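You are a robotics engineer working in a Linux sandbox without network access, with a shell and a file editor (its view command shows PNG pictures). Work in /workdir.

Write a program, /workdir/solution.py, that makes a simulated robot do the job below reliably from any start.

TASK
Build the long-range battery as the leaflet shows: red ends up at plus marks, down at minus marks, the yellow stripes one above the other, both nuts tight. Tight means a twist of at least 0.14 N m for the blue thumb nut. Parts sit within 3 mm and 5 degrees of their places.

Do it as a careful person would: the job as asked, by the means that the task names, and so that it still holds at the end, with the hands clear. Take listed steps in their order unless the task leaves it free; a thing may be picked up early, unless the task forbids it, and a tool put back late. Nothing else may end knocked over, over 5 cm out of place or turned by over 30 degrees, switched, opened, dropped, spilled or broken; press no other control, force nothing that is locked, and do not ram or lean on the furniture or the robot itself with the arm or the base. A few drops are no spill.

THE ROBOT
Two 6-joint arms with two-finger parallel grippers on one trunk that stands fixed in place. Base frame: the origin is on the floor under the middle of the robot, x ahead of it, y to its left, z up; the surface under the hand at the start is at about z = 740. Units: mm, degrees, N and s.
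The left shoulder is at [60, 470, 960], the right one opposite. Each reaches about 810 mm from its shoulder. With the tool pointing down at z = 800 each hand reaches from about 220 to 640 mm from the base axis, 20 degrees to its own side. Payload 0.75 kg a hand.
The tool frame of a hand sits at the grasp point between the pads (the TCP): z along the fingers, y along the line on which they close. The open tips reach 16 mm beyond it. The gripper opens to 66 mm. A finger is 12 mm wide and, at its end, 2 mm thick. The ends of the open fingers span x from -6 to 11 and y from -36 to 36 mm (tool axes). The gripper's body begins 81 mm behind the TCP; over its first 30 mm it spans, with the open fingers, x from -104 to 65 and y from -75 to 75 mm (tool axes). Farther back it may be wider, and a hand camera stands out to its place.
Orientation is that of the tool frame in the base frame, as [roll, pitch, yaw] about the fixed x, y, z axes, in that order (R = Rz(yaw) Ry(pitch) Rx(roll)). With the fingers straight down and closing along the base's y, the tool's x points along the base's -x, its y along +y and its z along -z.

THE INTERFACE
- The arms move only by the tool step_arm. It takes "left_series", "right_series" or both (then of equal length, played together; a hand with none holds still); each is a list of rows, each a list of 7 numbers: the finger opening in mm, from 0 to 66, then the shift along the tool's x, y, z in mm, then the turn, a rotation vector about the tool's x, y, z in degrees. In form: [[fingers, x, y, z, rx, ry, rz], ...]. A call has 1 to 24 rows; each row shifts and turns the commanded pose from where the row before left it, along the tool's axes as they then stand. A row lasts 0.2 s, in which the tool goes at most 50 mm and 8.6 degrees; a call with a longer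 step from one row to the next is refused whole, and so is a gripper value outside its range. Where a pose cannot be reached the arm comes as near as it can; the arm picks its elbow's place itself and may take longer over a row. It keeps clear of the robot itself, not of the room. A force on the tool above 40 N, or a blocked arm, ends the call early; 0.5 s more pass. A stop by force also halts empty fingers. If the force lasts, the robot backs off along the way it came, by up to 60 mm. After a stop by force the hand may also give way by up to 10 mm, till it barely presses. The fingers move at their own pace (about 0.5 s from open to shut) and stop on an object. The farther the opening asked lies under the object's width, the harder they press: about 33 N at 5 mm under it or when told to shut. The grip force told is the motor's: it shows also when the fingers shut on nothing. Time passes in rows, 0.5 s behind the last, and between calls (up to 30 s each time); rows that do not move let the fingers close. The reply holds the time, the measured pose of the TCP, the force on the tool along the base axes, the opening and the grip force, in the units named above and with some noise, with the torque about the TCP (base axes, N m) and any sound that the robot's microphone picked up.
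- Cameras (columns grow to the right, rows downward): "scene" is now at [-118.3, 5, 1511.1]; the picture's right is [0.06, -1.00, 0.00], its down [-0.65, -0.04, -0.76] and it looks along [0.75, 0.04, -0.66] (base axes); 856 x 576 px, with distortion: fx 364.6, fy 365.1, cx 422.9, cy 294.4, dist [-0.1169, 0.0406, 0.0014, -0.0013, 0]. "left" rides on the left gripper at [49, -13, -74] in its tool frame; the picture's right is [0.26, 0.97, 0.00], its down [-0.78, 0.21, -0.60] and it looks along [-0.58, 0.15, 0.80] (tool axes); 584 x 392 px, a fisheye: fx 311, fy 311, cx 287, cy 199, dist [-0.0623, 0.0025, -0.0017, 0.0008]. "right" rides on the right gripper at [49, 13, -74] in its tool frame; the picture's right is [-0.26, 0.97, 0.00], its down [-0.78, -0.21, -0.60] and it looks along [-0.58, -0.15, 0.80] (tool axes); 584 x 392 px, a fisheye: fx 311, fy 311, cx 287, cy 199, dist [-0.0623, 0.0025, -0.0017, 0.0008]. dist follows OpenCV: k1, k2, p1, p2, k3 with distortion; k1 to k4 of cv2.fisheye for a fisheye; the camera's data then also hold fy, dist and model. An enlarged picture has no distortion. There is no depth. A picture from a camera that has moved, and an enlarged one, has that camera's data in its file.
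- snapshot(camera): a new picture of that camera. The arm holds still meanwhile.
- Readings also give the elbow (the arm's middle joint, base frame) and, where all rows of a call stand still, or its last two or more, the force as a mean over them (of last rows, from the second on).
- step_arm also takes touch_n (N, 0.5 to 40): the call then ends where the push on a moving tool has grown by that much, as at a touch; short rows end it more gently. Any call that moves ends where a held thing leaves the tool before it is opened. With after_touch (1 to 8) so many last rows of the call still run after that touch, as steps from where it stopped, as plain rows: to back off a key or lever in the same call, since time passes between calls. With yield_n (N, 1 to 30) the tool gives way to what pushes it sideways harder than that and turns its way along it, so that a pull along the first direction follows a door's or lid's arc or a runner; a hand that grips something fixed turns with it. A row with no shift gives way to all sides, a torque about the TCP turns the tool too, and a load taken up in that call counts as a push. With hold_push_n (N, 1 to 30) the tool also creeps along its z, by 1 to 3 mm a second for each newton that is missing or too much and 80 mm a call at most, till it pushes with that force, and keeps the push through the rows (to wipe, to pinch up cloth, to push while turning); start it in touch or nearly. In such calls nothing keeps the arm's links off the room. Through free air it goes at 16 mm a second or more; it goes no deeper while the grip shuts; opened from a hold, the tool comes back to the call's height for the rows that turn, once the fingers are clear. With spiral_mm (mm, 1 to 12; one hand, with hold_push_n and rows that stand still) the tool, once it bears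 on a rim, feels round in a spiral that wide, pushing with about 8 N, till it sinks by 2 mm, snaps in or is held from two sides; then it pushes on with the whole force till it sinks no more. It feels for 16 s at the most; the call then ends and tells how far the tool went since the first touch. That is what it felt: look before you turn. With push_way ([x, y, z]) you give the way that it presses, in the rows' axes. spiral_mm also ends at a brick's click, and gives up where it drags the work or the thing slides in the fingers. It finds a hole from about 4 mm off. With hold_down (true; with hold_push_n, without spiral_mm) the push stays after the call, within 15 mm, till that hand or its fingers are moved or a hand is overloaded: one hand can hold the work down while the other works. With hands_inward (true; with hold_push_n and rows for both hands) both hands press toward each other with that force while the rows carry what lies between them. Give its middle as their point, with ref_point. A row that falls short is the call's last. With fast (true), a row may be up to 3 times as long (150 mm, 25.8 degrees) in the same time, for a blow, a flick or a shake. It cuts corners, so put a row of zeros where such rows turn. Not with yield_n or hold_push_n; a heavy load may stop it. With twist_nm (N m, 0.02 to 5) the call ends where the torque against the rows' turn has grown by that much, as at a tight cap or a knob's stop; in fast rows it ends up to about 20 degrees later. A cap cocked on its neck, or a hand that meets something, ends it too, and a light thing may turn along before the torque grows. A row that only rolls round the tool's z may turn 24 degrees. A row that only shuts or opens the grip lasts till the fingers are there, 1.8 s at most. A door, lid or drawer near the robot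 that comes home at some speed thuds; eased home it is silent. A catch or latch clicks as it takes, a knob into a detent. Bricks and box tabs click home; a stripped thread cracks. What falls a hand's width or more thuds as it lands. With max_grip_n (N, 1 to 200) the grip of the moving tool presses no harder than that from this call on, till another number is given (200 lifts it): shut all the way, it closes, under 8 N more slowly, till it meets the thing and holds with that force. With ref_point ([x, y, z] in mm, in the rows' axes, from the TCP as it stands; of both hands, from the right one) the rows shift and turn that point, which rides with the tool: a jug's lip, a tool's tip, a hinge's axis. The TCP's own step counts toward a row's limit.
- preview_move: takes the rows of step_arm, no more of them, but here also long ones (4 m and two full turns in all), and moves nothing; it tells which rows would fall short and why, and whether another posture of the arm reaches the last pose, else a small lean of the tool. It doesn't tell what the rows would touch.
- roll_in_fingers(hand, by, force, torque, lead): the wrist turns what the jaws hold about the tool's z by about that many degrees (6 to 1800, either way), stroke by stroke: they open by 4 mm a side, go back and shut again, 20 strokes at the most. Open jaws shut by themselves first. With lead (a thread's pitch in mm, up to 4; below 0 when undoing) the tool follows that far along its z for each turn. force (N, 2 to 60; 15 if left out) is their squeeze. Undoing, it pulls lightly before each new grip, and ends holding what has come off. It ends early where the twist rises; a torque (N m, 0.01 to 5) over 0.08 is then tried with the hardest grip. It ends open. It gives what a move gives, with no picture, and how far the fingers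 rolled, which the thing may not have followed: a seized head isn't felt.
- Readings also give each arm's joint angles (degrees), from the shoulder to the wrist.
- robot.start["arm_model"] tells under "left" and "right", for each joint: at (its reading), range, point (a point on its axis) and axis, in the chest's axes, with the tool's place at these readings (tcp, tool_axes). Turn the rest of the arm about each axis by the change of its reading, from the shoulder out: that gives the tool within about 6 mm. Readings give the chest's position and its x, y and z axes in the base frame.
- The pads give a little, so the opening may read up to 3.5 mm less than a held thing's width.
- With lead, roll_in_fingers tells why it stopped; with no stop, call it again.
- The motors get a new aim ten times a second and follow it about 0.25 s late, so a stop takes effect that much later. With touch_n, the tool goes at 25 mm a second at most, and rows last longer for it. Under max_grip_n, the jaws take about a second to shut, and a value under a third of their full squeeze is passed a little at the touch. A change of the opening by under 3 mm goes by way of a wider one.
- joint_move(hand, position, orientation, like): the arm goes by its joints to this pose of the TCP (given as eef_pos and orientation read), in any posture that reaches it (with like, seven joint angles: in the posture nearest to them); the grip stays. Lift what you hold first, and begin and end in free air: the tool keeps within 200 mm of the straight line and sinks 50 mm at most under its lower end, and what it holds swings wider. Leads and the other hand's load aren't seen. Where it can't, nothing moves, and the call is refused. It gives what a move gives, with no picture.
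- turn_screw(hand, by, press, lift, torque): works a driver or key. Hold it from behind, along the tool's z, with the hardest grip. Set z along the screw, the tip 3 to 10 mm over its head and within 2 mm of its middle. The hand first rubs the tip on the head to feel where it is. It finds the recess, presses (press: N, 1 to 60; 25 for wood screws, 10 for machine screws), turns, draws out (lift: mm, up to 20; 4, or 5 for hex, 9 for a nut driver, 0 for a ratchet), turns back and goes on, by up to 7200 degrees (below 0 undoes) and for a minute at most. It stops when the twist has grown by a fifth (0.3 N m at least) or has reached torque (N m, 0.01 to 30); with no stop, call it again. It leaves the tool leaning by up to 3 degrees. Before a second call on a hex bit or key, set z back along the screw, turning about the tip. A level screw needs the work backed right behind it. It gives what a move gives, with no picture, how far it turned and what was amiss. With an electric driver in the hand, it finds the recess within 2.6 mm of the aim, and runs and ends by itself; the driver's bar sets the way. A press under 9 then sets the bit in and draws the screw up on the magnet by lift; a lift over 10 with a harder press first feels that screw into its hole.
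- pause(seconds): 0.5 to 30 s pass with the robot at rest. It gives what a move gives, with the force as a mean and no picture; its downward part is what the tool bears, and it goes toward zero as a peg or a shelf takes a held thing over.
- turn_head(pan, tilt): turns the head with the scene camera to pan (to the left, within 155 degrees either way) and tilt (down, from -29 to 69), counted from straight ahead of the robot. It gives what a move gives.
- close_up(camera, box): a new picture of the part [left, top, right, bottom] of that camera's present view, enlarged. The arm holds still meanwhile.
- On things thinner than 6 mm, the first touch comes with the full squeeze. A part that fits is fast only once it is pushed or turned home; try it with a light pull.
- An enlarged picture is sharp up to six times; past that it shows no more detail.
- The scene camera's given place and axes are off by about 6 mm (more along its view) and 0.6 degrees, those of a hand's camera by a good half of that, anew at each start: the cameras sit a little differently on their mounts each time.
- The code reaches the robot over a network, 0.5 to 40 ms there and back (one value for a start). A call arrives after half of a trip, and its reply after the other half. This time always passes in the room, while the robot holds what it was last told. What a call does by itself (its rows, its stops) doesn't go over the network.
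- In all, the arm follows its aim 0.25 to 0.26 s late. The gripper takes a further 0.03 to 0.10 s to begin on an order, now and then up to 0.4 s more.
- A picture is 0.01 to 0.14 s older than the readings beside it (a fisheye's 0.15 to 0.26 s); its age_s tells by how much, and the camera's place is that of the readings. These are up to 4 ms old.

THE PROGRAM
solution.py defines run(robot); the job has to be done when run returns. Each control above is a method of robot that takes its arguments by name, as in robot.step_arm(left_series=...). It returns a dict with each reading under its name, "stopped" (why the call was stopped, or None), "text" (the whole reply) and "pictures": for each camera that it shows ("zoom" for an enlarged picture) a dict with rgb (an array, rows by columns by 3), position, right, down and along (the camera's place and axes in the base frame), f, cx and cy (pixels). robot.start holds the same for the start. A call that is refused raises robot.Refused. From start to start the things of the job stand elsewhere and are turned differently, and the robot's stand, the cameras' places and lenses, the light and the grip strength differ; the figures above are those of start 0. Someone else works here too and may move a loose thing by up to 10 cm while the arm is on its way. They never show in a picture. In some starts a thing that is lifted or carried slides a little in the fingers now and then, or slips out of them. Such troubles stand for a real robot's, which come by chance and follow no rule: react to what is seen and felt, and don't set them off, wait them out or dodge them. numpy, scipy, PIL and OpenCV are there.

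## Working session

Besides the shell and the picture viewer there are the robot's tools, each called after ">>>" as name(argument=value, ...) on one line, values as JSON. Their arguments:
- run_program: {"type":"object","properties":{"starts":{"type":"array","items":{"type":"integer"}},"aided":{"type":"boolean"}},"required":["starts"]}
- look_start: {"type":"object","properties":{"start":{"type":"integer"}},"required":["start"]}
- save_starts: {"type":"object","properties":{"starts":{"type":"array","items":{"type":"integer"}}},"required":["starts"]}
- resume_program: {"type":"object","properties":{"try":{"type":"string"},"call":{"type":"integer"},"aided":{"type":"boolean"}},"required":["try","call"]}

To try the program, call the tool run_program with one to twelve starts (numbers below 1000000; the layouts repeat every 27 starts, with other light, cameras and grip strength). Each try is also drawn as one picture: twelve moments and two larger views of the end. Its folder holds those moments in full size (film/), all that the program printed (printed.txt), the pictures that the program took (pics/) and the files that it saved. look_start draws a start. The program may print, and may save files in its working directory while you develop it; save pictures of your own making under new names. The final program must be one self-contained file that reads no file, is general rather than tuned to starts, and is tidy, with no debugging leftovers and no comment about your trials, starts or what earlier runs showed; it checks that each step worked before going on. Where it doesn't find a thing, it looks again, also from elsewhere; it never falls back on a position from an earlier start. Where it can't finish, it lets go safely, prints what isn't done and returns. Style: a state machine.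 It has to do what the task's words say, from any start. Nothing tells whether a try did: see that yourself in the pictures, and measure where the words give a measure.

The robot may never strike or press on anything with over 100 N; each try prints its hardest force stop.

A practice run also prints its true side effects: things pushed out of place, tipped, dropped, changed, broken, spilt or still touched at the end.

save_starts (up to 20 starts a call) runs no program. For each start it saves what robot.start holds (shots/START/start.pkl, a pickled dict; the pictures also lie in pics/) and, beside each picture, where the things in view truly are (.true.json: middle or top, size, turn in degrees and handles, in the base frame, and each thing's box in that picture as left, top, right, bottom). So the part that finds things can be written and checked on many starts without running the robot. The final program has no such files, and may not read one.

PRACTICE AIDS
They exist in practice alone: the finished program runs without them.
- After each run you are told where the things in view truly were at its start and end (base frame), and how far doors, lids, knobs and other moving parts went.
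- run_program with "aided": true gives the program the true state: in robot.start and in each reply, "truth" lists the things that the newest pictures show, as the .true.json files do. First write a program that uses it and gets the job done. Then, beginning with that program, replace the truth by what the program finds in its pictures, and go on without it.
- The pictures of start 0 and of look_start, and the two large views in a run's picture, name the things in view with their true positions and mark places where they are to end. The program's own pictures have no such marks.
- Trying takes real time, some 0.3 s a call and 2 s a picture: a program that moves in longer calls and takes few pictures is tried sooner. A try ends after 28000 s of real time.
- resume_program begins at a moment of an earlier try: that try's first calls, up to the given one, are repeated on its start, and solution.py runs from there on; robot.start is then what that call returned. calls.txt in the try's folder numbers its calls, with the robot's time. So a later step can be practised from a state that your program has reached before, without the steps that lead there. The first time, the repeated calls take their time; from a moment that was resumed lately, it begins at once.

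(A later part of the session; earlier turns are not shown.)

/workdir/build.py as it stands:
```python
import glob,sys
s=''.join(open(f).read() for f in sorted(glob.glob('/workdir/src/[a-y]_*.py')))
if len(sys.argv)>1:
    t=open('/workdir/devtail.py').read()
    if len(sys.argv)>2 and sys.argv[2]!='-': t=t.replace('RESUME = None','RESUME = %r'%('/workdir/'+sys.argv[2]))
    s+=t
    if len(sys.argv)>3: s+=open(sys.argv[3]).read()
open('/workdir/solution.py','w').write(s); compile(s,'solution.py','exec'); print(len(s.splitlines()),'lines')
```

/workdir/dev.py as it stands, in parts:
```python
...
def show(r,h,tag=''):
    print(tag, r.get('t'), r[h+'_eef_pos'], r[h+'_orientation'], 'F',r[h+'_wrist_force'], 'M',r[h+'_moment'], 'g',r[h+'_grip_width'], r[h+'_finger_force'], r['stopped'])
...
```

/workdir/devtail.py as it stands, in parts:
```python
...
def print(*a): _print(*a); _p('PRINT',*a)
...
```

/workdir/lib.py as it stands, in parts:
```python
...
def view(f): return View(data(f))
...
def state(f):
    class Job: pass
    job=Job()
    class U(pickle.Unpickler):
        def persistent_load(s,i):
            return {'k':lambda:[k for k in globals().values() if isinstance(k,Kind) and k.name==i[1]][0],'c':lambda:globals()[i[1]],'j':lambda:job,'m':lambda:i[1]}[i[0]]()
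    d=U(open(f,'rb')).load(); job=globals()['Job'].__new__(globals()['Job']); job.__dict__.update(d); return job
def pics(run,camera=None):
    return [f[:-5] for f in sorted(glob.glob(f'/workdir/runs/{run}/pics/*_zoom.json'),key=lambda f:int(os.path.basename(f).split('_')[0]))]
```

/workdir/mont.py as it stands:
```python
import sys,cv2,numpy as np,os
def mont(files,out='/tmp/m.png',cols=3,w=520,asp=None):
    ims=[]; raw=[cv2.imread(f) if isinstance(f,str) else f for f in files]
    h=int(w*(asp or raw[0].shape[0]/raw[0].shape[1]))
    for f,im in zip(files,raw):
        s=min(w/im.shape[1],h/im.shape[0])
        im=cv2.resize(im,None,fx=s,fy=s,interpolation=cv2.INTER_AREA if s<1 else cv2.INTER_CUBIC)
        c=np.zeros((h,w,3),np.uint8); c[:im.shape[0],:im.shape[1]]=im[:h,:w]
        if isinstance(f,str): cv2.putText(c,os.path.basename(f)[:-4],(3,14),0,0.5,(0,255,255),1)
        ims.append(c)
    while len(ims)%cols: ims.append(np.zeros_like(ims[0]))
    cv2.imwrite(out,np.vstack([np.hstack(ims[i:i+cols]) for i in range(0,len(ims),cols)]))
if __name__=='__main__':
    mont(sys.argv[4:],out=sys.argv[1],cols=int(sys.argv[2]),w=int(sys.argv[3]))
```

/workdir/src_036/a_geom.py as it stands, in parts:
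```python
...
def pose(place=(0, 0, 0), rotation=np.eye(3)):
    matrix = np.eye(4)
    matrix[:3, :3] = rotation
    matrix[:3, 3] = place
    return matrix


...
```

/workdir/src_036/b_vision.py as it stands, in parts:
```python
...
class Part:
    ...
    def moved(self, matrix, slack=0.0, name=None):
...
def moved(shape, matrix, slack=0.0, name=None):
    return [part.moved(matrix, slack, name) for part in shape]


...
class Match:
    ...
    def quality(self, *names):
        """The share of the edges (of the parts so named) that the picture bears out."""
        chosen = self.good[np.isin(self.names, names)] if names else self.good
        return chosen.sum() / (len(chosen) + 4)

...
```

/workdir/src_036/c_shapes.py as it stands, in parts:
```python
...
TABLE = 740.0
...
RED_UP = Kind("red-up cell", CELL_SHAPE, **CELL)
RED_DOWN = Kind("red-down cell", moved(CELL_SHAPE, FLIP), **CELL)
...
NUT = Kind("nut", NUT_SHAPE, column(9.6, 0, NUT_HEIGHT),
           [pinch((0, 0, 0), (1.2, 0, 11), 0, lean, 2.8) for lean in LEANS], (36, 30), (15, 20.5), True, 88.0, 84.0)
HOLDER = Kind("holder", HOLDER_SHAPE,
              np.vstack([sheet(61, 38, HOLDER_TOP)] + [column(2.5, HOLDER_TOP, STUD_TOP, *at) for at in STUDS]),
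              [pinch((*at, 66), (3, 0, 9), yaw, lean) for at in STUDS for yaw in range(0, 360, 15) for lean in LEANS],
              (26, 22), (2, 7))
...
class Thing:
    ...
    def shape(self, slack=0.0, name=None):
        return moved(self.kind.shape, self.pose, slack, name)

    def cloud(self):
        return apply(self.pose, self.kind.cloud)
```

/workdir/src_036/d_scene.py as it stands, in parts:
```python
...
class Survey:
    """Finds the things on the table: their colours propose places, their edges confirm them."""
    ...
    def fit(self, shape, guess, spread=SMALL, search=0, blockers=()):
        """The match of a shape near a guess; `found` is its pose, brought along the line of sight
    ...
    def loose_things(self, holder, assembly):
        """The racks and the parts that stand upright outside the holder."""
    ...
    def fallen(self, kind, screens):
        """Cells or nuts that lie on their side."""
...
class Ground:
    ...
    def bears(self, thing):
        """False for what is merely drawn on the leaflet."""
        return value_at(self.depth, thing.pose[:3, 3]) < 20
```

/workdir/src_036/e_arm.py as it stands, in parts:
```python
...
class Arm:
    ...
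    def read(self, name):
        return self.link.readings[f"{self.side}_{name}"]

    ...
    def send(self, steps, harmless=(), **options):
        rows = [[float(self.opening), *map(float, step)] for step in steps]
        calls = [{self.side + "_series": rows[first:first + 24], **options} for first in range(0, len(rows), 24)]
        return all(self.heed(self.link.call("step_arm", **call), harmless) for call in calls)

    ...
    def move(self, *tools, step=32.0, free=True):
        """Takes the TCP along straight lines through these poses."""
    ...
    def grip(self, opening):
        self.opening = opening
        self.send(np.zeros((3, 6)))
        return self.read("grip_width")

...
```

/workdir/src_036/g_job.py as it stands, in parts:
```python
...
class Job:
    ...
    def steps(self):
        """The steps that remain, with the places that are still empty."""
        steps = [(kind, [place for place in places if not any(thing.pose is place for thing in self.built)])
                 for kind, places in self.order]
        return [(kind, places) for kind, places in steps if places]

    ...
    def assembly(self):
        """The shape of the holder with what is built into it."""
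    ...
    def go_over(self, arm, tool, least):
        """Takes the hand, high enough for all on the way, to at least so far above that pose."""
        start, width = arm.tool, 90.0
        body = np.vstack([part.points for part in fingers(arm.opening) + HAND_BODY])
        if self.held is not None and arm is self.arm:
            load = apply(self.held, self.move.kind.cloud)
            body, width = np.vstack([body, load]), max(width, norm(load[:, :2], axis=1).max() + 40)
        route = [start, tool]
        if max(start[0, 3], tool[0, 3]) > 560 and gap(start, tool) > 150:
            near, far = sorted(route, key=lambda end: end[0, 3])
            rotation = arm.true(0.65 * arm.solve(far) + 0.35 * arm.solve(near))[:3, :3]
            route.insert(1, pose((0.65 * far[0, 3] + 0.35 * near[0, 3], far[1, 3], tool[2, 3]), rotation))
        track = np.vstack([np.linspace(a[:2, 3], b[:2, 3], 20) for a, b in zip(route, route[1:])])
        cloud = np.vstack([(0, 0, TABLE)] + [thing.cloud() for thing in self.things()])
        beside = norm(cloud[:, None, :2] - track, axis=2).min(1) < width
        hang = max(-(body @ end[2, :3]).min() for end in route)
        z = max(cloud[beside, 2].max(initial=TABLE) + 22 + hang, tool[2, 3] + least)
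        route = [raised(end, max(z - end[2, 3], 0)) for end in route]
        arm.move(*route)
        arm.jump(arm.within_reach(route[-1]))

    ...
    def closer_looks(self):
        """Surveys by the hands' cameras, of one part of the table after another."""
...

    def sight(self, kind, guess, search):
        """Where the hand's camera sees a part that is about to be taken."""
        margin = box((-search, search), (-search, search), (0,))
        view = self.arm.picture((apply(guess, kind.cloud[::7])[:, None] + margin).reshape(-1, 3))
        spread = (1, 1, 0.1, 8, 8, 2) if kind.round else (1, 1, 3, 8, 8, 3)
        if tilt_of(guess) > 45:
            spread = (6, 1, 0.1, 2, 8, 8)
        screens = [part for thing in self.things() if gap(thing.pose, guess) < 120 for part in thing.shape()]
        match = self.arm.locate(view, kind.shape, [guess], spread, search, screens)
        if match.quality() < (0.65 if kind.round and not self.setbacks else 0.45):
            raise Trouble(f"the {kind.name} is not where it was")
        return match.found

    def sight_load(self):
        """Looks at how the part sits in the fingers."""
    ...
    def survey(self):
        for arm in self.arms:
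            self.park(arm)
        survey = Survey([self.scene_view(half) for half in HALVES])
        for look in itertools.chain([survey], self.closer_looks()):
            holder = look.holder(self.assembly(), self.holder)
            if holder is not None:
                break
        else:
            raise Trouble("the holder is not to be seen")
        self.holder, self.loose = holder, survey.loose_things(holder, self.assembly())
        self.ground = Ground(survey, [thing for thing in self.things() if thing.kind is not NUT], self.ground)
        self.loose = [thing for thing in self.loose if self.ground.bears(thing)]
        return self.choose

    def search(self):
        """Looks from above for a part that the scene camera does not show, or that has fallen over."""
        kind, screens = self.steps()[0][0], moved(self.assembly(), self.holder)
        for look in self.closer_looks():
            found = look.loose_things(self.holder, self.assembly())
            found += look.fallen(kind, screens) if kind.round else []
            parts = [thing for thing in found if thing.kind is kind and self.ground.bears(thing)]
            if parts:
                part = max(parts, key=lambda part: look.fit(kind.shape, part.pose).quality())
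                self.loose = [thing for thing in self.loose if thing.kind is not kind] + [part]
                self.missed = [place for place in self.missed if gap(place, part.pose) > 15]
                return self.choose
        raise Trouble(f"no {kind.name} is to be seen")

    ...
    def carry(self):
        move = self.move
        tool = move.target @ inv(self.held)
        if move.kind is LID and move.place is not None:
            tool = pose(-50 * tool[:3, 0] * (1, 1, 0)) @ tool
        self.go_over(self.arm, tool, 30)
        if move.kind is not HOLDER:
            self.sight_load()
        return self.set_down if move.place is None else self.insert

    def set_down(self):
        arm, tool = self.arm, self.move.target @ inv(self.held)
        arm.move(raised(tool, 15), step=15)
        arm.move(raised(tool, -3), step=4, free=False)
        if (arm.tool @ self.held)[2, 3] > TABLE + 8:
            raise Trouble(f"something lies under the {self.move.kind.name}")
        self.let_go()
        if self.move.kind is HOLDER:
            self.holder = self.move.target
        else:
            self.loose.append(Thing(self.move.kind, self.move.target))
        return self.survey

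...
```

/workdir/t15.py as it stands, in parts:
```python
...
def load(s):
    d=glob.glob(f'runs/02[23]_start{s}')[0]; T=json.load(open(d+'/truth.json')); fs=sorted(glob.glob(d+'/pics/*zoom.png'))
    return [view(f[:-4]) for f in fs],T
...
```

```bash
cd /workdir; python3 - <<'E'
p='src/g_job.py'; s=open(p).read()
def rep(a,b):
    global s
    assert s.count(a)==1,(s.count(a),a); s=s.replace(a,b)
rep('''        start, width = arm.tool, 90.0
''','''        start, width, margin = arm.tool, 90.0, 32.0
''')
rep('''            body, width = np.vstack([body, load]), max(width, norm(load[:, :2], axis=1).max() + 40)
''','''            body, width = np.vstack([body, load]), max(width, norm(load[:, :2], axis=1).max() + 40)
            margin += 28 if self.move.kind is HOLDER else 6     # a load makes the arm sag
''')
rep('''initial=TABLE) + 22 + hang,''','''initial=TABLE) + margin + hang,''')
rep('''        arm.move(*route)
''','''        if route[0][2, 3] > start[2, 3] + 5:
            arm.move(route[0])
        arm.move(*route[1:])
''')
rep('''        if move.kind is not HOLDER:
            self.sight_load()
        return self.set_down''','''        self.sight_load()
        return self.set_down''')
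rep('''> TABLE + 8:''','''> TABLE + 12:''')
rep('''        self.holder, self.loose = holder, survey.loose_things(holder, self.assembly())
''','''        self.holder = holder
        self.loose = self.things_shown(survey)
''')
rep('''        kind, screens = self.steps()[0][0], moved(self.assembly(), self.holder)
        for look in self.closer_looks():
            found = look.loose_things(self.holder, self.assembly())
            found += look.fallen(kind, screens) if kind.round else []
            parts = [thing for thing in found if thing.kind is kind and self.ground.bears(thing)]
''','''        kind = self.steps()[0][0]
        for look in self.closer_looks():
            parts = [thing for thing in self.things_shown(look) if thing.kind is kind and self.ground.bears(thing)]
''')
rep('''"""Looks from above for a part that the scene camera does not show, or that has fallen over."""''','''"""Looks from above for a part that the scene camera does not show."""''')
rep('''    def sight(self, kind, guess, search):''','''    def things_shown(self, look):
        """The loose things in a survey; of a sort that is short, also those that have fallen over."""
        things = look.loose_things(self.holder, self.assembly())
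        for kind, places in self.steps():
            if kind.round and sum(thing.kind is kind for thing in things) < len(places):
                screens = moved(self.assembly(), self.holder) + [part for thing in things for part in thing.shape()]
                things += look.fallen(kind, screens)
        return things

    def sight(self, kind, guess, search):''')
open(p,'w').write(s)
p='src/e_arm.py'; s=open(p).read()
rep('''        self.send(np.zeros((3, 6)))
        return self.read("grip_width")''','''        if not self.send(np.zeros((3, 6)), ("left the tool",)):
            self.send(np.zeros((3, 6)))
        return self.read("grip_width")''')
open(p,'w').write(s)
E
sed -n 1,60p t18.py; ls runs/037_start2/pics | head -30; tail -5 runs/037_start2/calls.txt
```

```text
from lib import *
import time
for run,st in (('030_start1','s0298_survey'),('030_start3','s0809_survey'),('030_start0','s0741_survey'),('030_start5','s0753_survey')):
    j=state(f'runs/{run}/{st}.pkl'); fs=[f for f in pics(run) if json.load(open(f+'.json'))['position'][2]>1300][-2:]; sv=Survey([view(f) for f in fs]); last=j.holder; shape=j.assembly()
    print(run,last[:3,3],yaw_of(last))
    for l in (last,pose((60,50,0))@last@level(0,0,0,20),pose((20,-90,0))@last@level(0,0,0,-13)):
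        t=time.time(); H=sv.holder(shape,l)
        print('  ',None if H is None else (H[:3,3],round(yaw_of(H),1),round(sv.fit(shape,H,LARGE).quality(),2),[(t.kind.name,t.pose[:2,3].round().tolist()) for t in sv.loose_things(H,shape)]),round(time.time()-t,1))
000_left.json
000_left.png
000_right.json
000_right.png
000_scene.json
000_scene.png
004_zoom.json
004_zoom.png
009_zoom.json
009_zoom.png
011_scene.json
011_scene.png
012_zoom.json
012_zoom.png
013_zoom.json
013_zoom.png
019_zoom.json
019_zoom.png
023_zoom.json
023_zoom.png
027_zoom.json
027_zoom.png
036_zoom.json
036_zoom.png
039_zoom.json
039_zoom.png
102 203.2 s step_arm
103 204.7 s step_arm
104 210.2 s step_arm
105 214.3 s step_arm
106 215.1 s joint_move
```

```bash
cd /workdir; cat > t23.py <<'E'
from lib import *
import time
from multiprocessing import Pool
def one(a):
    run,f,fs=a
    j=state(f); sv=Survey([view(x) for x in fs]); t=time.time()
    screens=moved(j.assembly(),j.holder)+[p for th in j.loose for p in th.shape()]
    out=[]
    for kind in (RED_UP,NUT):
        for th in sv.fallen(kind,screens):
            out.append((kind.name,th.pose[:2,3].round().tolist(),round(sv.fit(kind.shape,th.pose,blockers=screens).quality(),2),bool(j.ground.bears(th))))
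    return run,os.path.basename(f),out,round(time.time()-t,1)
jobs=[]
for run in ('037_start1','037_start3','037_start4','037_start2'):
    sc=[f for f in pics(run) if json.load(open(f+'.json'))['position'][2]>1300]
    ch=[f for f in sorted(glob.glob(f'runs/{run}/s*_choose.pkl'))]
    sv=sorted(glob.glob(f'runs/{run}/s*_survey.pkl'))
    for i,f in enumerate(sv):
        n=int(os.path.basename(f)[1:5]); c=[x for x in ch if int(os.path.basename(x)[1:5])>n][0]
        if i%2==0: jobs.append((run,c,sc[2*i:2*i+2]))
with Pool(4) as p:
    for r in p.map(one,jobs): print(*r)
E
nproc; python3 t23.py
```

```text
2
037_start1 s0012_choose.pkl [] 2.6
037_start1 s0105_choose.pkl [] 3.7
037_start1 s0246_choose.pkl [] 2.8
037_start1 s0329_choose.pkl [('nut', [553.0, -220.0], np.float64(0.57), True)] 3.8
037_start1 s0417_choose.pkl [] 2.6
037_start1 s0516_choose.pkl [('nut', [553.0, -220.0], np.float64(0.57), True)] 1.3
037_start1 s0696_choose.pkl [] 2.5
037_start3 s0012_choose.pkl [('red-up cell', [503.0, 151.0], np.float64(0.61), True), ('nut', [482.0, -277.0], np.float64(0.71), True), ('nut', [619.0, -161.0], np.float64(0.76), True), ('nut', [483.0, -275.0], np.float64(0.67), True), ('nut', [606.0, -159.0], np.float64(0.6), True)] 3.3
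037_start3 s0097_choose.pkl [('red-up cell', [503.0, 151.0], np.float64(0.59), True), ('nut', [482.0, -277.0], np.float64(0.71), True), ('nut', [483.0, -276.0], np.float64(0.67), True), ('nut', [619.0, -161.0], np.float64(0.71), True), ('nut', [606.0, -159.0], np.float64(0.65), True)] 2.3
037_start3 s0186_choose.pkl [('nut', [482.0, -277.0], np.float64(0.71), True), ('nut', [483.0, -276.0], np.float64(0.67), True), ('nut', [619.0, -161.0], np.float64(0.76), True), ('nut', [606.0, -159.0], np.float64(0.65), True)] 2.8
037_start3 s0266_choose.pkl [('nut', [482.0, -277.0], np.float64(0.71), True), ('nut', [483.0, -276.0], np.float64(0.67), True), ('nut', [619.0, -161.0], np.float64(0.71), True), ('nut', [606.0, -159.0], np.float64(0.6), True)] 3.9
037_start3 s0342_choose.pkl [('nut', [482.0, -277.0], np.float64(0.71), True), ('nut', [483.0, -276.0], np.float64(0.67), True), ('nut', [619.0, -161.0], np.float64(0.71), True), ('nut', [606.0, -159.0], np.float64(0.6), True)] 2.0
037_start3 s0452_choose.pkl [('nut', [445.0, 50.0], np.float64(0.71), True), ('nut', [445.0, 48.0], np.float64(0.64), True), ('nut', [458.0, 48.0], np.float64(0.55), True)] 2.8
037_start4 s0012_choose.pkl [('nut', [371.0, -279.0], np.float64(0.68), True)] 2.8
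037_start4 s0105_choose.pkl [('nut', [371.0, -279.0], np.float64(0.72), True)] 3.2
037_start4 s0210_choose.pkl [('nut', [371.0, -279.0], np.float64(0.72), True), ('nut', [372.0, -277.0], np.float64(0.57), True)] 3.5
037_start4 s0351_choose.pkl [('nut', [371.0, -279.0], np.float64(0.68), True), ('nut', [372.0, -277.0], np.float64(0.61), True)] 3.1
037_start4 s0444_choose.pkl [('nut', [371.0, -279.0], np.float64(0.72), True), ('nut', [372.0, -277.0], np.float64(0.57), True)] 1.5
037_start4 s0550_choose.pkl [] 2.2
037_start4 s0922_choose.pkl [] 1.0
037_start2 s0012_choose.pkl [('red-up cell', [449.0, -298.0], np.float64(0.6), True), ('nut', [525.0, -78.0], np.float64(0.7), True), ('nut', [539.0, -80.0], np.float64(0.65), True), ('nut', [608.0, -307.0], np.float64(0.65), True), ('nut', [609.0, -305.0], np.float64(0.65), True), ('nut', [538.0, -82.0], np.float64(0.47), True)] 2.3
```

```bash
cd /workdir; python3 - <<'E'
p='src/g_job.py'; s=open(p).read()
def rep(a,b):
    global s
    assert s.count(a)==1,(s.count(a),a); s=s.replace(a,b)
a=s.index('    def things_shown(self, look):'); b=s.index('    def sight(self, kind, guess, search):')
s=s[:a]+s[b:]
rep('''        self.holder = holder
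        self.loose = self.things_shown(survey)
''','''        self.holder, self.loose = holder, survey.loose_things(holder, self.assembly())
        for kind, places in self.steps():
            if kind in (RED_UP, RED_DOWN) and sum(thing.kind is kind for thing in self.loose) < len(places):
                for cell in survey.fallen(kind, moved(self.assembly(), holder)):
                    if all(norm(cell.cloud()[:, :2] - thing.pose[:2, 3], axis=1).min() > 7 for thing in self.loose):
                        self.loose.append(cell)
''')
rep('''        kind = self.steps()[0][0]
        for look in self.closer_looks():
            parts = [thing for thing in self.things_shown(look) if thing.kind is kind and self.ground.bears(thing)]
''','''        kind, screens = self.steps()[0][0], moved(self.assembly(), self.holder)
        for look in self.closer_looks():
            found = look.loose_things(self.holder, self.assembly())
            found += look.fallen(kind, screens) if kind.round else []
            parts = [thing for thing in found if thing.kind is kind and self.ground.bears(thing)]
''')
rep('''"""Looks from above for a part that the scene camera does not show."""''','''"""Looks from above for a part that the scene camera does not show as it truly lies."""''')
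open(p,'w').write(s)
E
python3 build.py dev runs/037_start2/s0038_set_down.pkl
```

```text
1805 lines
```

>>> resume_program(try="037_start2", call=38)

```text
start 2: the program ran to its end; ended at 1079 s after 727 calls; force stops 0; side effects: none; picture: runs/039_start2/film.png
truly, at the start (base frame, mm): cell holder middle [557.0, 11.0, 784.0], turned 21.0 degrees; teal cell middle [457.0, -303.0, 775.0], turned 72.0 degrees; teal cell middle [524.0, -216.0, 780.0], turned -59.0 degrees; teal cell middle [709.0, 270.0, 775.0], turned -4.0 degrees; teal cell middle [481.0, -144.0, 780.0], turned -59.0 degrees; teal cell middle [398.0, 24.0, 775.0], turned -122.0 degrees; teal cell middle [471.0, 140.0, 780.0], turned -90.0 degrees; contact lid middle [423.0, 441.0, 751.0], turned -90.0 degrees; blue thumb nut middle [530.0, -80.0, 747.0], turned 113.0 degrees; blue thumb nut middle [602.0, -305.0, 747.0], turned -91.0 degrees; cell rack middle [471.0, 182.0, 750.0], turned -90.0 degrees; cell rack middle [503.0, -180.0, 750.0], turned -59.0 degrees
truly, at the end (base frame, mm): cell holder middle [317.0, -115.0, 784.0], turned 42.0 degrees; teal cell middle [331.0, -131.0, 779.0], turned 38.0 degrees; teal cell middle [350.0, -115.0, 779.0], turned -49.0 degrees; teal cell middle [284.0, -115.0, 779.0], turned -67.0 degrees; teal cell middle [313.0, -148.0, 779.0], turned -63.0 degrees; teal cell middle [321.0, -82.0, 779.0], turned -75.0 degrees; teal cell middle [302.0, -99.0, 779.0], turned 162.0 degrees; contact lid middle [317.0, -115.0, 825.0], turned 42.0 degrees; blue thumb nut middle [274.0, -141.0, 827.0], turned 159.0 degrees; blue thumb nut middle [347.0, -76.0, 827.0], turned 83.0 degrees; flight stack plate middle [453.0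, -748.0, 751.0], turned -87.0 degrees; cell rack middle [471.0, 183.0, 750.0], turned -91.0 degrees; blue motor arm middle [455.0, -831.0, 760.0], turned 4.0 degrees; cell rack middle [501.0, -180.0, 750.0], turned -59.0 degrees
set_down: something lies under the holder
red-up cell built in
red-up cell built in
red-up cell built in
red-down cell built in
red-down cell built in
red-down cell built in
lid built in
nut built in
nut run down by 2049 degrees
nut built in
nut run down by 2049 degrees
nut tightened with up to 0.24 N m
nut tightened with up to 0.20 N m
nut tightened with up to 0.22 N m
the battery is built
```

```bash
cd /workdir; cut -c1-230 runs/039_start2/dev.txt | grep -vE "twist|miss|spin" | head -130
```

```text
#1 t70 STATE set_down left
#3 t74 PRINT set_down: something lies under the holder
#3 t74 STATE recover left
#4 t76 STATE carry left
#9 t83  see sight_load q0.18 n600 s6 [571.2   8.3 857.5] d [ 7.  -5.4  2.6] [-5.  -3.5 -3. ]
#9 t83 STATE set_down left
#14 t91 STATE survey left
#19 t98   holder [544.4  52. ] 51 [('rack', 506, -178), ('rack', 478, 189), ('lid', 432, 452), ('red-d', 528, -215), ('red-d', 485, -142), ('red-d', 478, 145), ('red-u', 722, 277), ('red-u', 459, -303), ('nut', 535, -78), ('nut', 
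#19 t98 STATE choose left
#19 t98   move holder left c98 [544.4  52.  740. ] [-35.  63.  47.  -5.  50.   6.] -> [330. -80. 740.] [-66.  55.  61.  18.  54. -61.] None
#19 t98 STATE fetch left
#23 t115  see sight_holder q0.80 n633 s30 [544.2  52.  740.2] d [-0.3  0.   0.2] [ 0.   0.1 -0.1]
#26 t118  see sight_holder q0.88 n722 s10 [544.4  51.7 739.9] d [ 0.3 -0.3 -0.3] [-0.  -0.   0.1]
#28 t121   grip 3.9 at [567.7  95.8 814.4]
#29 t123 STATE carry left
#34 t129  see sight_load q0.91 n651 s6 [326.9 -80.8 852. ] d [ 0.3  0.5 -0.5] [-0.1 -0.5  0.2]
#34 t129 STATE set_down left
#39 t137 STATE survey left
#44 t145   holder [327.1 -79.4] 74 [('rack', 478, 189), ('rack', 506, -178), ('lid', 432, 452), ('red-d', 479, 145), ('red-d', 528, -215), ('red-d', 485, -142), ('red-u', 722, 276), ('red-u', 459, -303), ('nut', 535, -78), ('nut',
#44 t145 STATE choose left
#44 t145   move red-up cell right c0 [ 459.  -303.3  740. ] [ 23.  40.  87.   0.  52. -22.] -> [348.3 -85.3 745. ] [53. 48. 73.  0. 59.  9.] [  0. -22.]
#44 t145 STATE calibrate right
#49 t159  see calibrate q0.54 n394 s55 [327.8 -77.4 739.7] d [ 0.7  2.  -0.3] [-1.1 -0.9 -0. ]
#49 t159   cal [-0.2  0.  -0.1  0.7  1.2 -0.4  6.2  2.2  0.4  0.   0. ]
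#52 t164  see calibrate q0.94 n481 s15 [328.4 -80.9 739.5] d [ 1.3 -1.5 -0.5] [-0.2  0.3 -0.3]
#52 t164   cal [-0.2  0.2 -0.4  0.6  1.6 -0.4  5.1  2.4 -1.7  0.3  0. ]
#56 t172  see calibrate q0.79 n464 s15 [326.9 -78.6 740.2] d [-0.2  0.8  0.2] [ 0.1 -0.5  0.2]
#56 t172   cal [-0.7  0.3 -0.4  0.7  1.7 -0.9  2.9  4.8 -0.9  0.3 -0.1]
#59 t179 STATE choose right
#59 t179   move red-up cell right c0 [ 459.  -303.3  740. ] [ 23.  40.  89.  -1.  50. -22.] -> [348.3 -85.3 745. ] [54. 46. 75. -1. 57. 10.] [  0. -22.]
#59 t179 STATE fetch right
#63 t183  see sight q0.87 n153 s30 [ 456.5 -301.2  741.4] d [-2.5  2.   1.4] [0.1 0.1 0. ]
#66 t186  see sight q0.92 n240 s12 [ 456.4 -301.2  741.1] d [-0.1  0.1 -0.4] [ 0. -0.  0.]
#68 t189   grip 19.9 at [ 459.5 -299.1  808.7]
#69 t190 STATE carry right
#74 t196  see sight_load q0.77 n315 s6 [347.5 -84.3 864.1] d [ 0.4  0.2 -0.7] [ 0.4  0.1 -0. ]
#74 t196 STATE insert right
#76 t197  see sight_holder q0.65 n477 s25 [326.9 -79.3 740.3] d [-0.3  0.1  0.3] [0.2 0.  0.1]
#79 t200  see sight_holder q0.81 n617 s8 [327.  -79.4 739.8] d [ 0.1 -0.1 -0.4] [-0.1 -0.1  0. ]
#83 t204  see sight_holder q0.86 n665 s0 [327.2 -79.3 740.1] d [0.2 0.1 0.2] [ 0.   0.1 -0.1]
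#85 t206   aim 0.8 calls 2 elbow 75 [-0.08, -0.15, -0.05, -0.02, 0.07, -0.06]
#86 t208   dip 0.8
#90 t213 STATE review right
#92 t214  see sight_holder q0.84 n699 s6 [327.3 -79.1 740.1] d [0.2 0.2 0. ] [-0.  -0.1  0. ]
#92 t214    parts [0.88] yaw 74.5
#92 t214 PRINT red-up cell built in
#92 t214 STATE survey right
#97 t221   holder [326.9 -79.5] 74 [('rack', 479, 189), ('rack', 506, -178), ('lid', 432, 452), ('red-d', 479, 145), ('red-d', 528, -215), ('red-d', 485, -142), ('red-u', 722, 277), ('nut', 535, -78), ('nut', 605, -305), ('red-u',
#97 t221 STATE choose right
#97 t221   move red-up cell left c6 [721.9 276.5 740. ] [-15.  69.  40.  -2.  36.   0.] -> [299.  -97.6 745. ] [-71.  55.  66.  28.  31. -48.] [-25.  22.]
#97 t221 STATE calibrate left
#102 t231  see calibrate q0.76 n411 s55 [330.  -78.3 740.3] d [3.1 1.1 0.3] [ 0.  -0.1  0.1]
#102 t231   cal [-0.4  0.1 -0.   3.7 -1.7 -2.  -9.8 -3.6 -0.6  0.1 -0.1]
#105 t236  see calibrate q0.95 n497 s15 [327.5 -78.8 739.4] d [ 0.6  0.6 -0.6] [-0.  -0.5  0.2]
#105 t236   cal [-1.1  0.1  0.   3.9 -1.8 -2.7 -4.4 -0.7 -0.5  0.   0.1]
#109 t244  see calibrate q0.93 n452 s15 [327.4 -79.1 740.1] d [0.5 0.3 0.1] [-0.4  0.1  0.3]
#109 t244   cal [-1.5  0.1 -0.   4.  -1.7 -3.2 -0.3  0.7 -0.2  0.   0.1]
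#112 t251 STATE choose left
#112 t251   move red-up cell left c6 [721.9 276.5 740. ] [-15.  69.  39.  -2.  37.   0.] -> [299.  -97.6 745. ] [-71.  55.  66.  29.  31. -48.] [-25.  22.]
#112 t251 STATE fetch left
#116 t257  see sight q0.88 n190 s30 [713.1 271.3 740.1] d [-8.8 -5.2  0.1] [ 0.1 -0.5 -0. ]
#119 t260  see sight q0.93 n315 s12 [712.2 271.2 739.8] d [-0.9 -0.1 -0.3] [-0.1  0.7 -0. ]
#121 t263   grip 19.9 at [711.2 271.1 809.8]
#122 t265 STATE carry left
#128 t274  see sight_load q0.80 n312 s6 [296.1 -98.8 864.6] d [-0.1 -0.4 -2.4] [ 0.1 -0.2 -0. ]
#128 t274 STATE insert left
#130 t276  see sight_holder q0.82 n711 s25 [327.3 -79.4 740.1] d [0.4 0.1 0.1] [-0.  -0.1  0. ]
#133 t278  see sight_holder q0.85 n813 s8 [327.1 -79.3 740.1] d [-0.2  0.   0. ] [ 0.  -0.  -0.1]
#137 t282  see sight_holder q0.89 n705 s0 [327.2 -79.7 740.4] d [ 0.  -0.3  0.2] [ 0.  0. -0.]
#149 t296   aim 1.2 calls 12 elbow 66 [0.02, -0.14, -0.01, -0.01, 0.1, -0.21]
#151 t297  see sight_holder q0.89 n706 s0 [326.9 -79.5 740.3] d [-0.3  0.2 -0.1] [ 0. -0.  0.]
#153 t299   aim 0.8 calls 2 elbow 66 [0.02, -0.14, -0.01, -0.01, 0.1, -0.21]
#154 t301   dip 2.0
#158 t306 STATE review left
#160 t307  see sight_holder q0.89 n781 s6 [327.3 -79.9 740.3] d [ 0.4 -0.5 -0. ] [-0.1 -0.   0.2]
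#160 t307    parts [0.9, 0.89] yaw 74.5
#160 t307 PRINT red-up cell built in
#160 t307 STATE survey left
#165 t315   holder [327.  -79.9] 75 [('rack', 479, 189), ('rack', 506, -178), ('lid', 432, 452), ('red-d', 478, 145), ('red-d', 528, -215), ('red-d', 485, -142), ('nut', 535, -78), ('nut', 605, -305), ('red-u', 403, 31)]
#165 t315 STATE choose left
#165 t315   move red-up cell left c14 [403.3  30.9 750.5] [-63.  48.  94.  59.  25.  86.] -> [312.4 -49.9 745. ] [-45.  69.  50. -65.  75. 117.] [25. 22.]
#165 t315 STATE fetch left
#170 t328  see sight q0.74 n147 s30 [401.8  29.6 751.3] d [-1.5 -1.3  0.8] [-0.1  0.6  0. ]
#173 t331  see sight q0.84 n233 s12 [401.8  29.3 751.1] d [-0.  -0.3 -0.3] [-0.   0.1 -0. ]
#175 t334   grip 19.9 at [339.   55.1 757.9]
#176 t336 STATE carry left
#181 t343  see sight_load q0.72 n297 s6 [313.8 -50.4 867.7] d [ 0.9 -0.3 -0.4] [ 0.2 -0.8  0. ]
#181 t343 STATE insert left
#183 t345  see sight_holder q0.88 n519 s25 [327.6 -80.6 740.4] d [ 0.5 -0.7  0.4] [-0.   0.2  0.2]
#186 t347  see sight_holder q0.90 n828 s8 [327.4 -80.5 740.1] d [-0.1  0.1 -0.4] [-0.   0.  -0.1]
#190 t352  see sight_holder q0.90 n818 s0 [327.4 -80.3 740.4] d [-0.1  0.1  0.4] [-0.1  0.   0.1]
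#194 t356   aim 0.7 calls 4 elbow 50 [0.05, -0.12, 0.07, 0.03, -0.04, 0.02]
#195 t358   dip 0.7
#199 t363 STATE review left
#201 t364  see sight_holder q0.88 n906 s6 [327.4 -80.  740.6] d [0.1 0.3 0.2] [0.  0.  0.1]
#201 t364    parts [0.9, 0.87, 0.81] yaw 74.9
#201 t364 PRINT red-up cell built in
#201 t364 STATE survey left
#207 t374   holder [326.8 -79.6] 75 [('rack', 506, -178), ('rack', 479, 189), ('lid', 432, 452), ('red-d', 528, -215), ('red-d', 485, -142), ('red-d', 479, 145), ('nut', 535, -78), ('nut', 605, -305)]
#207 t374 STATE choose left
#207 t374   move red-down cell right c1 [ 528.2 -215.2  745. ] [29. 51. 67. -1. 52. -2.] -> [354.6 -61.2 745. ] [ 54.  46.  77.   3.  49. -23.] [ 25. -22.]
#207 t374 STATE fetch right
#211 t381  see sight q0.91 n130 s30 [ 524.9 -213.9  746. ] d [-3.3  1.2  1. ] [-0.1 -0.2 -0. ]
#214 t384  see sight q0.92 n194 s12 [ 524.5 -214.   745.6] d [-0.4 -0.  -0.4] [0.2 0.2 0. ]
#216 t387   grip 19.9 at [ 526.2 -212.3  814.8]
#217 t389 STATE carry right
#222 t394  see sight_load q0.77 n361 s6 [353.5 -60.7 865.2] d [-0.3  0.3  0. ] [-0.4 -0.   0. ]
#222 t394 STATE insert right
#224 t396  see sight_holder q0.79 n798 s25 [327.  -79.4 740.2] d [0.2 0.2 0.2] [ 0.  -0.1 -0.1]
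#227 t398  see sight_holder q0.79 n929 s8 [327.  -79.4 740.2] d [-0.  0. -0.] [-0.1  0.   0. ]
#231 t402  see sight_holder q0.80 n1033 s0 [327.  -79.2 740.1] d [-0.   0.2 -0.1] [ 0. -0.  0.]
#234 t406   aim 0.7 calls 3 elbow 76 [-0.14, -0.1, -0.11, -0.04, 0.06, -0.13]
#235 t407   dip 2.1
#239 t413 STATE review right
#241 t414  see sight_holder q0.81 n1045 s6 [327.1 -79.1 740.1] d [0.1 0.1 0.1] [ 0.  -0.  -0.1]
#241 t414    parts [0.86, 0.91, 0.89, 0.94] yaw 74.7
#241 t414 PRINT red-down cell built in
#241 t414 STATE survey right
#246 t420   holder [326.8 -79.5] 75 [('rack', 505, -179), ('rack', 478, 189), ('lid', 432, 452), ('red-d', 485, -142), ('red-d', 478, 145), ('nut', 535, -78), ('nut', 605, -305)]
#246 t420 STATE choose right
#246 t420   move red-down cell right c1 [ 485.  -142.5  745. ] [38. 57. 55. -1. 66. -6.] -> [ 341.6 -109.3  744.9] [ 53.  43.  82.  -1.  54. -22.] [-25. -22.]
#246 t420 STATE fetch right
#250 t428  see sight q0.86 n114 s30 [ 482.  -141.6  746.1] d [-3.   0.9  1.1] [ 0.1 -0.3 -0. ]
#253 t430  see sight q0.93 n185 s12 [ 481.3 -142.   745.8] d [-0.7 -0.4 -0.3] [ 0.   0.3 -0. ]
#255 t434   grip 19.9 at [ 483.6 -141.1  814. ]
#256 t436 STATE carry right
#261 t441  see sight_load q0.77 n341 s6 [ 340.8 -107.4  864.8] d [0.4 0.5 0.1] [ 0.6 -0.1 -0. ]
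#261 t441 STATE insert right
#263 t442  see sight_holder q0.76 n603 s25 [326.8 -79.4 739.9] d [ 0.   0.1 -0.1] [ 0.   0.  -0.1]
#266 t445  see sight_holder q0.78 n657 s8 [327.  -79.4 740. ] d [ 0.1 -0.1  0. ] [ 0.  0. -0.]
```

```bash
cd /workdir; python3 build.py dev
```

```text
1805 lines
```

>>> run_program(starts=[7,8,9,10])

```text
start 7: the program ran to its end; ended at 617 s after 332 calls; force stops 0; side effects: none; picture: runs/040_start7/film.png
truly, at the start (base frame, mm): cell holder middle [292.0, 150.0, 784.0], turned -104.0 degrees; teal cell middle [396.0, 73.0, 775.0], turned -20.0 degrees; teal cell middle [484.0, -142.0, 780.0], turned -74.0 degrees; teal cell middle [466.0, 266.0, 775.0], turned 78.0 degrees; teal cell middle [461.0, -61.0, 780.0], turned -74.0 degrees; teal cell middle [562.0, -31.0, 775.0], turned 22.0 degrees; teal cell middle [389.0, 181.0, 780.0], turned -99.0 degrees; contact lid middle [516.0, 389.0, 751.0], turned 13.0 degrees; blue thumb nut middle [587.0, -301.0, 747.0], turned -60.0 degrees; blue thumb nut middle [401.0, -278.0, 747.0], turned 20.0 degrees; cell rack middle [395.0, 222.0, 750.0], turned -99.0 degrees; cell rack middle [473.0, -102.0, 750.0], turned -74.0 degrees
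truly, at the end (base frame, mm): cell holder middle [329.0, -44.0, 784.0], turned 75.0 degrees; teal cell middle [301.0, -63.0, 779.0], turned -35.0 degrees; teal cell middle [484.0, -142.0, 780.0], turned -74.0 degrees; teal cell middle [314.0, -15.0, 779.0], turned -28.0 degrees; teal cell middle [461.0, -61.0, 780.0], turned -74.0 degrees; teal cell middle [505.0, -17.0, 751.0], turned 75.0 degrees; teal cell middle [389.0, 181.0, 780.0], turned -99.0 degrees; contact lid middle [516.0, 389.0, 751.0], turned 13.0 degrees; blue thumb nut middle [587.0, -301.0, 747.0], turned -60.0 degrees; blue thumb nut middle [401.0, -278.0, 747.0], turned 20.0 degrees; flight stack plate middle [403.0, -698.0, 751.0], turned -87.0 degrees; cell rack middle [395.0, 222.0, 750.0], turned -99.0 degrees; blue motor arm middle [405.0, -781.0, 760.0], turned 4.0 degrees; red motor arm middle [400.0, -853.0, 760.0], turned 2.0 degrees
red-up cell built in
red-up cell built in
carry: stopped in row 5 (right hand): the held thing left the tool; the commanded pose is now the measured one
choose: there is no way to build the red-up cell in
choose: there is no way to build the red-up cell in
choose: there is no way to build the red-up cell in
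choose: there is no way to build the red-up cell in
choose: there is no way to build the red-up cell in
choose: there is no way to build the red-up cell in
choose: there is no way to build the red-up cell in
choose: there is no way to build the red-up cell in
choose: there is no way to build the red-up cell in
choose: there is no way to build the red-up cell in
choose: there is no way to build the red-up cell in
not done: building a red-up cell in, building a red-down cell in, building a red-down cell in, building a red-down cell in, building a lid in, building a nut in, building a nut in, tightening the nuts

start 8: the program ran to its end; ended at 1608 s after 1275 calls; force stops 0; side effects: none; picture: runs/040_start8/film.png
truly, at the start (base frame, mm): cell holder middle [616.0, 139.0, 784.0], turned 130.0 degrees; teal cell middle [539.0, -209.0, 775.0], turned -26.0 degrees; teal cell middle [424.0, -90.0, 780.0], turned -72.0 degrees; teal cell middle [556.0, 4.0, 775.0], turned 98.0 degrees; teal cell middle [397.0, -11.0, 780.0], turned -72.0 degrees; teal cell middle [270.0, 340.0, 775.0], turned 42.0 degrees; teal cell middle [447.0, 138.0, 780.0], turned -106.0 degrees; contact lid middle [331.0, 495.0, 751.0], turned 175.0 degrees; blue thumb nut middle [676.0, -189.0, 747.0], turned -64.0 degrees; blue thumb nut middle [451.0, -336.0, 747.0], turned 22.0 degrees; cell rack middle [458.0, 178.0, 750.0], turned -106.0 degrees; cell rack middle [411.0, -51.0, 750.0], turned -72.0 degrees
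truly, at the end (base frame, mm): cell holder middle [306.0, -191.0, 784.0], turned -32.0 degrees; teal cell middle [296.0, -159.0, 779.0], turned -74.0 degrees; teal cell middle [273.0, -196.0, 779.0], turned -154.0 degrees; teal cell middle [294.0, -209.0, 779.0], turned -115.0 degrees; teal cell middle [317.0, -172.0, 779.0], turned -168.0 degrees; teal cell middle [338.0, -185.0, 779.0], turned -155.0 degrees; teal cell middle [315.0, -222.0, 779.0], turned 89.0 degrees; contact lid middle [306.0, -190.0, 825.0], turned -32.0 degrees; blue thumb nut middle [352.0, -209.0, 827.0], turned 62.0 degrees; blue thumb nut middle [269.0, -157.0, 827.0], turned 113.0 degrees; flight stack plate middle [403.0, -698.0, 751.0], turned -87.0 degrees; blue motor arm middle [405.0, -781.0, 760.0], turned 4.0 degrees; cell rack middle [458.0, 178.0, 750.0], turned -106.0 degrees; red motor arm middle [400.0, -853.0, 760.0], turned 2.0 degrees
red-up cell built in
red-up cell built in
red-up cell built in
red-down cell built in
red-down cell built in
red-down cell built in
fetch: the lid is not where it was
lid built in
nut built in
nut run down by 2049 degrees
nut built in
nut run down by 2049 degrees
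tighten: stopped in row 1 (right hand): the held thing left the tool; the commanded pose is now the measured one
tighten: the fingers do not settle round the nut
nut tightened with up to 0.17 N m
tighten: the holder is not where it was
nut tightened with up to 0.13 N m
nut tightened with up to 0.14 N m
nut tightened with up to 0.19 N m
the battery is built

start 9: the program ran to its end; ended at 1084 s after 814 calls; force stops 0; side effects: none; picture: runs/040_start9/film.png
truly, at the start (base frame, mm): cell holder middle [529.0, 40.0, 784.0], turned 77.0 degrees; teal cell middle [583.0, -158.0, 775.0], turned -162.0 degrees; teal cell middle [380.0, -129.0, 780.0], turned -103.0 degrees; teal cell middle [592.0, 249.0, 775.0], turned -26.0 degrees; teal cell middle [400.0, -48.0, 780.0], turned -103.0 degrees; teal cell middle [555.0, 139.0, 775.0], turned -180.0 degrees; teal cell middle [422.0, 114.0, 780.0], turned -82.0 degrees; contact lid middle [450.0, 328.0, 751.0], turned 130.0 degrees; blue thumb nut middle [560.0, -235.0, 747.0], turned -142.0 degrees; blue thumb nut middle [466.0, -199.0, 747.0], turned -136.0 degrees; cell rack middle [416.0, 155.0, 750.0], turned -82.0 degrees; cell rack middle [390.0, -88.0, 750.0], turned -103.0 degrees
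truly, at the end (base frame, mm): cell holder middle [281.0, -10.0, 784.0], turned 70.0 degrees; teal cell middle [269.0, 21.0, 779.0], turned -138.0 degrees; teal cell middle [310.0, 6.0, 779.0], turned -80.0 degrees; teal cell middle [251.0, -26.0, 779.0], turned -107.0 degrees; teal cell middle [293.0, -41.0, 779.0], turned -96.0 degrees; teal cell middle [302.0, -18.0, 779.0], turned 100.0 degrees; teal cell middle [260.0, -3.0, 779.0], turned -141.0 degrees; contact lid middle [280.0, -10.0, 825.0], turned 70.0 degrees; blue thumb nut middle [256.0, -53.0, 827.0], turned 64.0 degrees; blue thumb nut middle [289.0, 39.0, 827.0], turned -4.0 degrees; flight stack plate middle [403.0, -698.0, 751.0], turned -87.0 degrees; blue motor arm middle [405.0, -781.0, 760.0], turned 4.0 degrees; cell rack middle [416.0, 156.0, 750.0], turned -82.0 degrees; red motor arm middle [400.0, -853.0, 760.0], turned 2.0 degrees
red-up cell built in
red-up cell built in
red-up cell built in
red-down cell built in
red-down cell built in
red-down cell built in
lid built in
nut built in
nut run down by 2049 degrees
nut built in
nut run down by 2049 degrees
nut tightened with up to 0.28 N m
nut tightened with up to 0.22 N m
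nut tightened with up to 0.23 N m
the battery is built

start 10: the program ran to its end; ended at 1137 s after 869 calls; force stops 0; side effects: none; picture: runs/040_start10/film.png
truly, at the start (base frame, mm): cell holder middle [410.0, 8.0, 784.0], turned -38.0 degrees; teal cell middle [427.0, -168.0, 775.0], turned 147.0 degrees; teal cell middle [564.0, -122.0, 780.0], turned -103.0 degrees; teal cell middle [336.0, 188.0, 775.0], turned 174.0 degrees; teal cell middle [582.0, -40.0, 780.0], turned -103.0 degrees; teal cell middle [418.0, 110.0, 775.0], turned -140.0 degrees; teal cell middle [548.0, 137.0, 780.0], turned -93.0 degrees; contact lid middle [568.0, 395.0, 751.0], turned -133.0 degrees; blue thumb nut middle [512.0, -189.0, 747.0], turned -169.0 degrees; blue thumb nut middle [394.0, -298.0, 747.0], turned 96.0 degrees; cell rack middle [550.0, 179.0, 750.0], turned -93.0 degrees; cell rack middle [573.0, -81.0, 750.0], turned -103.0 degrees
truly, at the end (base frame, mm): cell holder middle [327.0, -44.0, 784.0], turned -17.0 degrees; teal cell middle [320.0, -64.0, 779.0], turned 145.0 degrees; teal cell middle [344.0, -71.0, 779.0], turned -152.0 degrees; teal cell middle [309.0, -15.0, 779.0], turned 83.0 degrees; teal cell middle [296.0, -57.0, 779.0], turned 13.0 degrees; teal cell middle [357.0, -29.0, 779.0], turned -141.0 degrees; teal cell middle [333.0, -22.0, 779.0], turned -62.0 degrees; contact lid middle [326.0, -43.0, 825.0], turned -17.0 degrees; blue thumb nut middle [282.0, -21.0, 827.0], turned 45.0 degrees; blue thumb nut middle [376.0, -49.0, 827.0], turned 174.0 degrees; flight stack plate middle [403.0, -698.0, 751.0], turned -87.0 degrees; blue motor arm middle [405.0, -781.0, 760.0], turned 4.0 degrees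; red motor arm middle [400.0, -853.0, 760.0], turned 2.0 degrees
red-up cell built in
red-up cell built in
red-up cell built in
red-down cell built in
red-down cell built in
red-down cell built in
lid built in
nut built in
nut run down by 2049 degrees
nut built in
nut run down by 2049 degrees
tighten: the fingers do not settle round the nut
nut tightened with up to 0.27 N m
nut tightened with up to 0.23 N m
nut tightened with up to 0.30 N m
the battery is built
```

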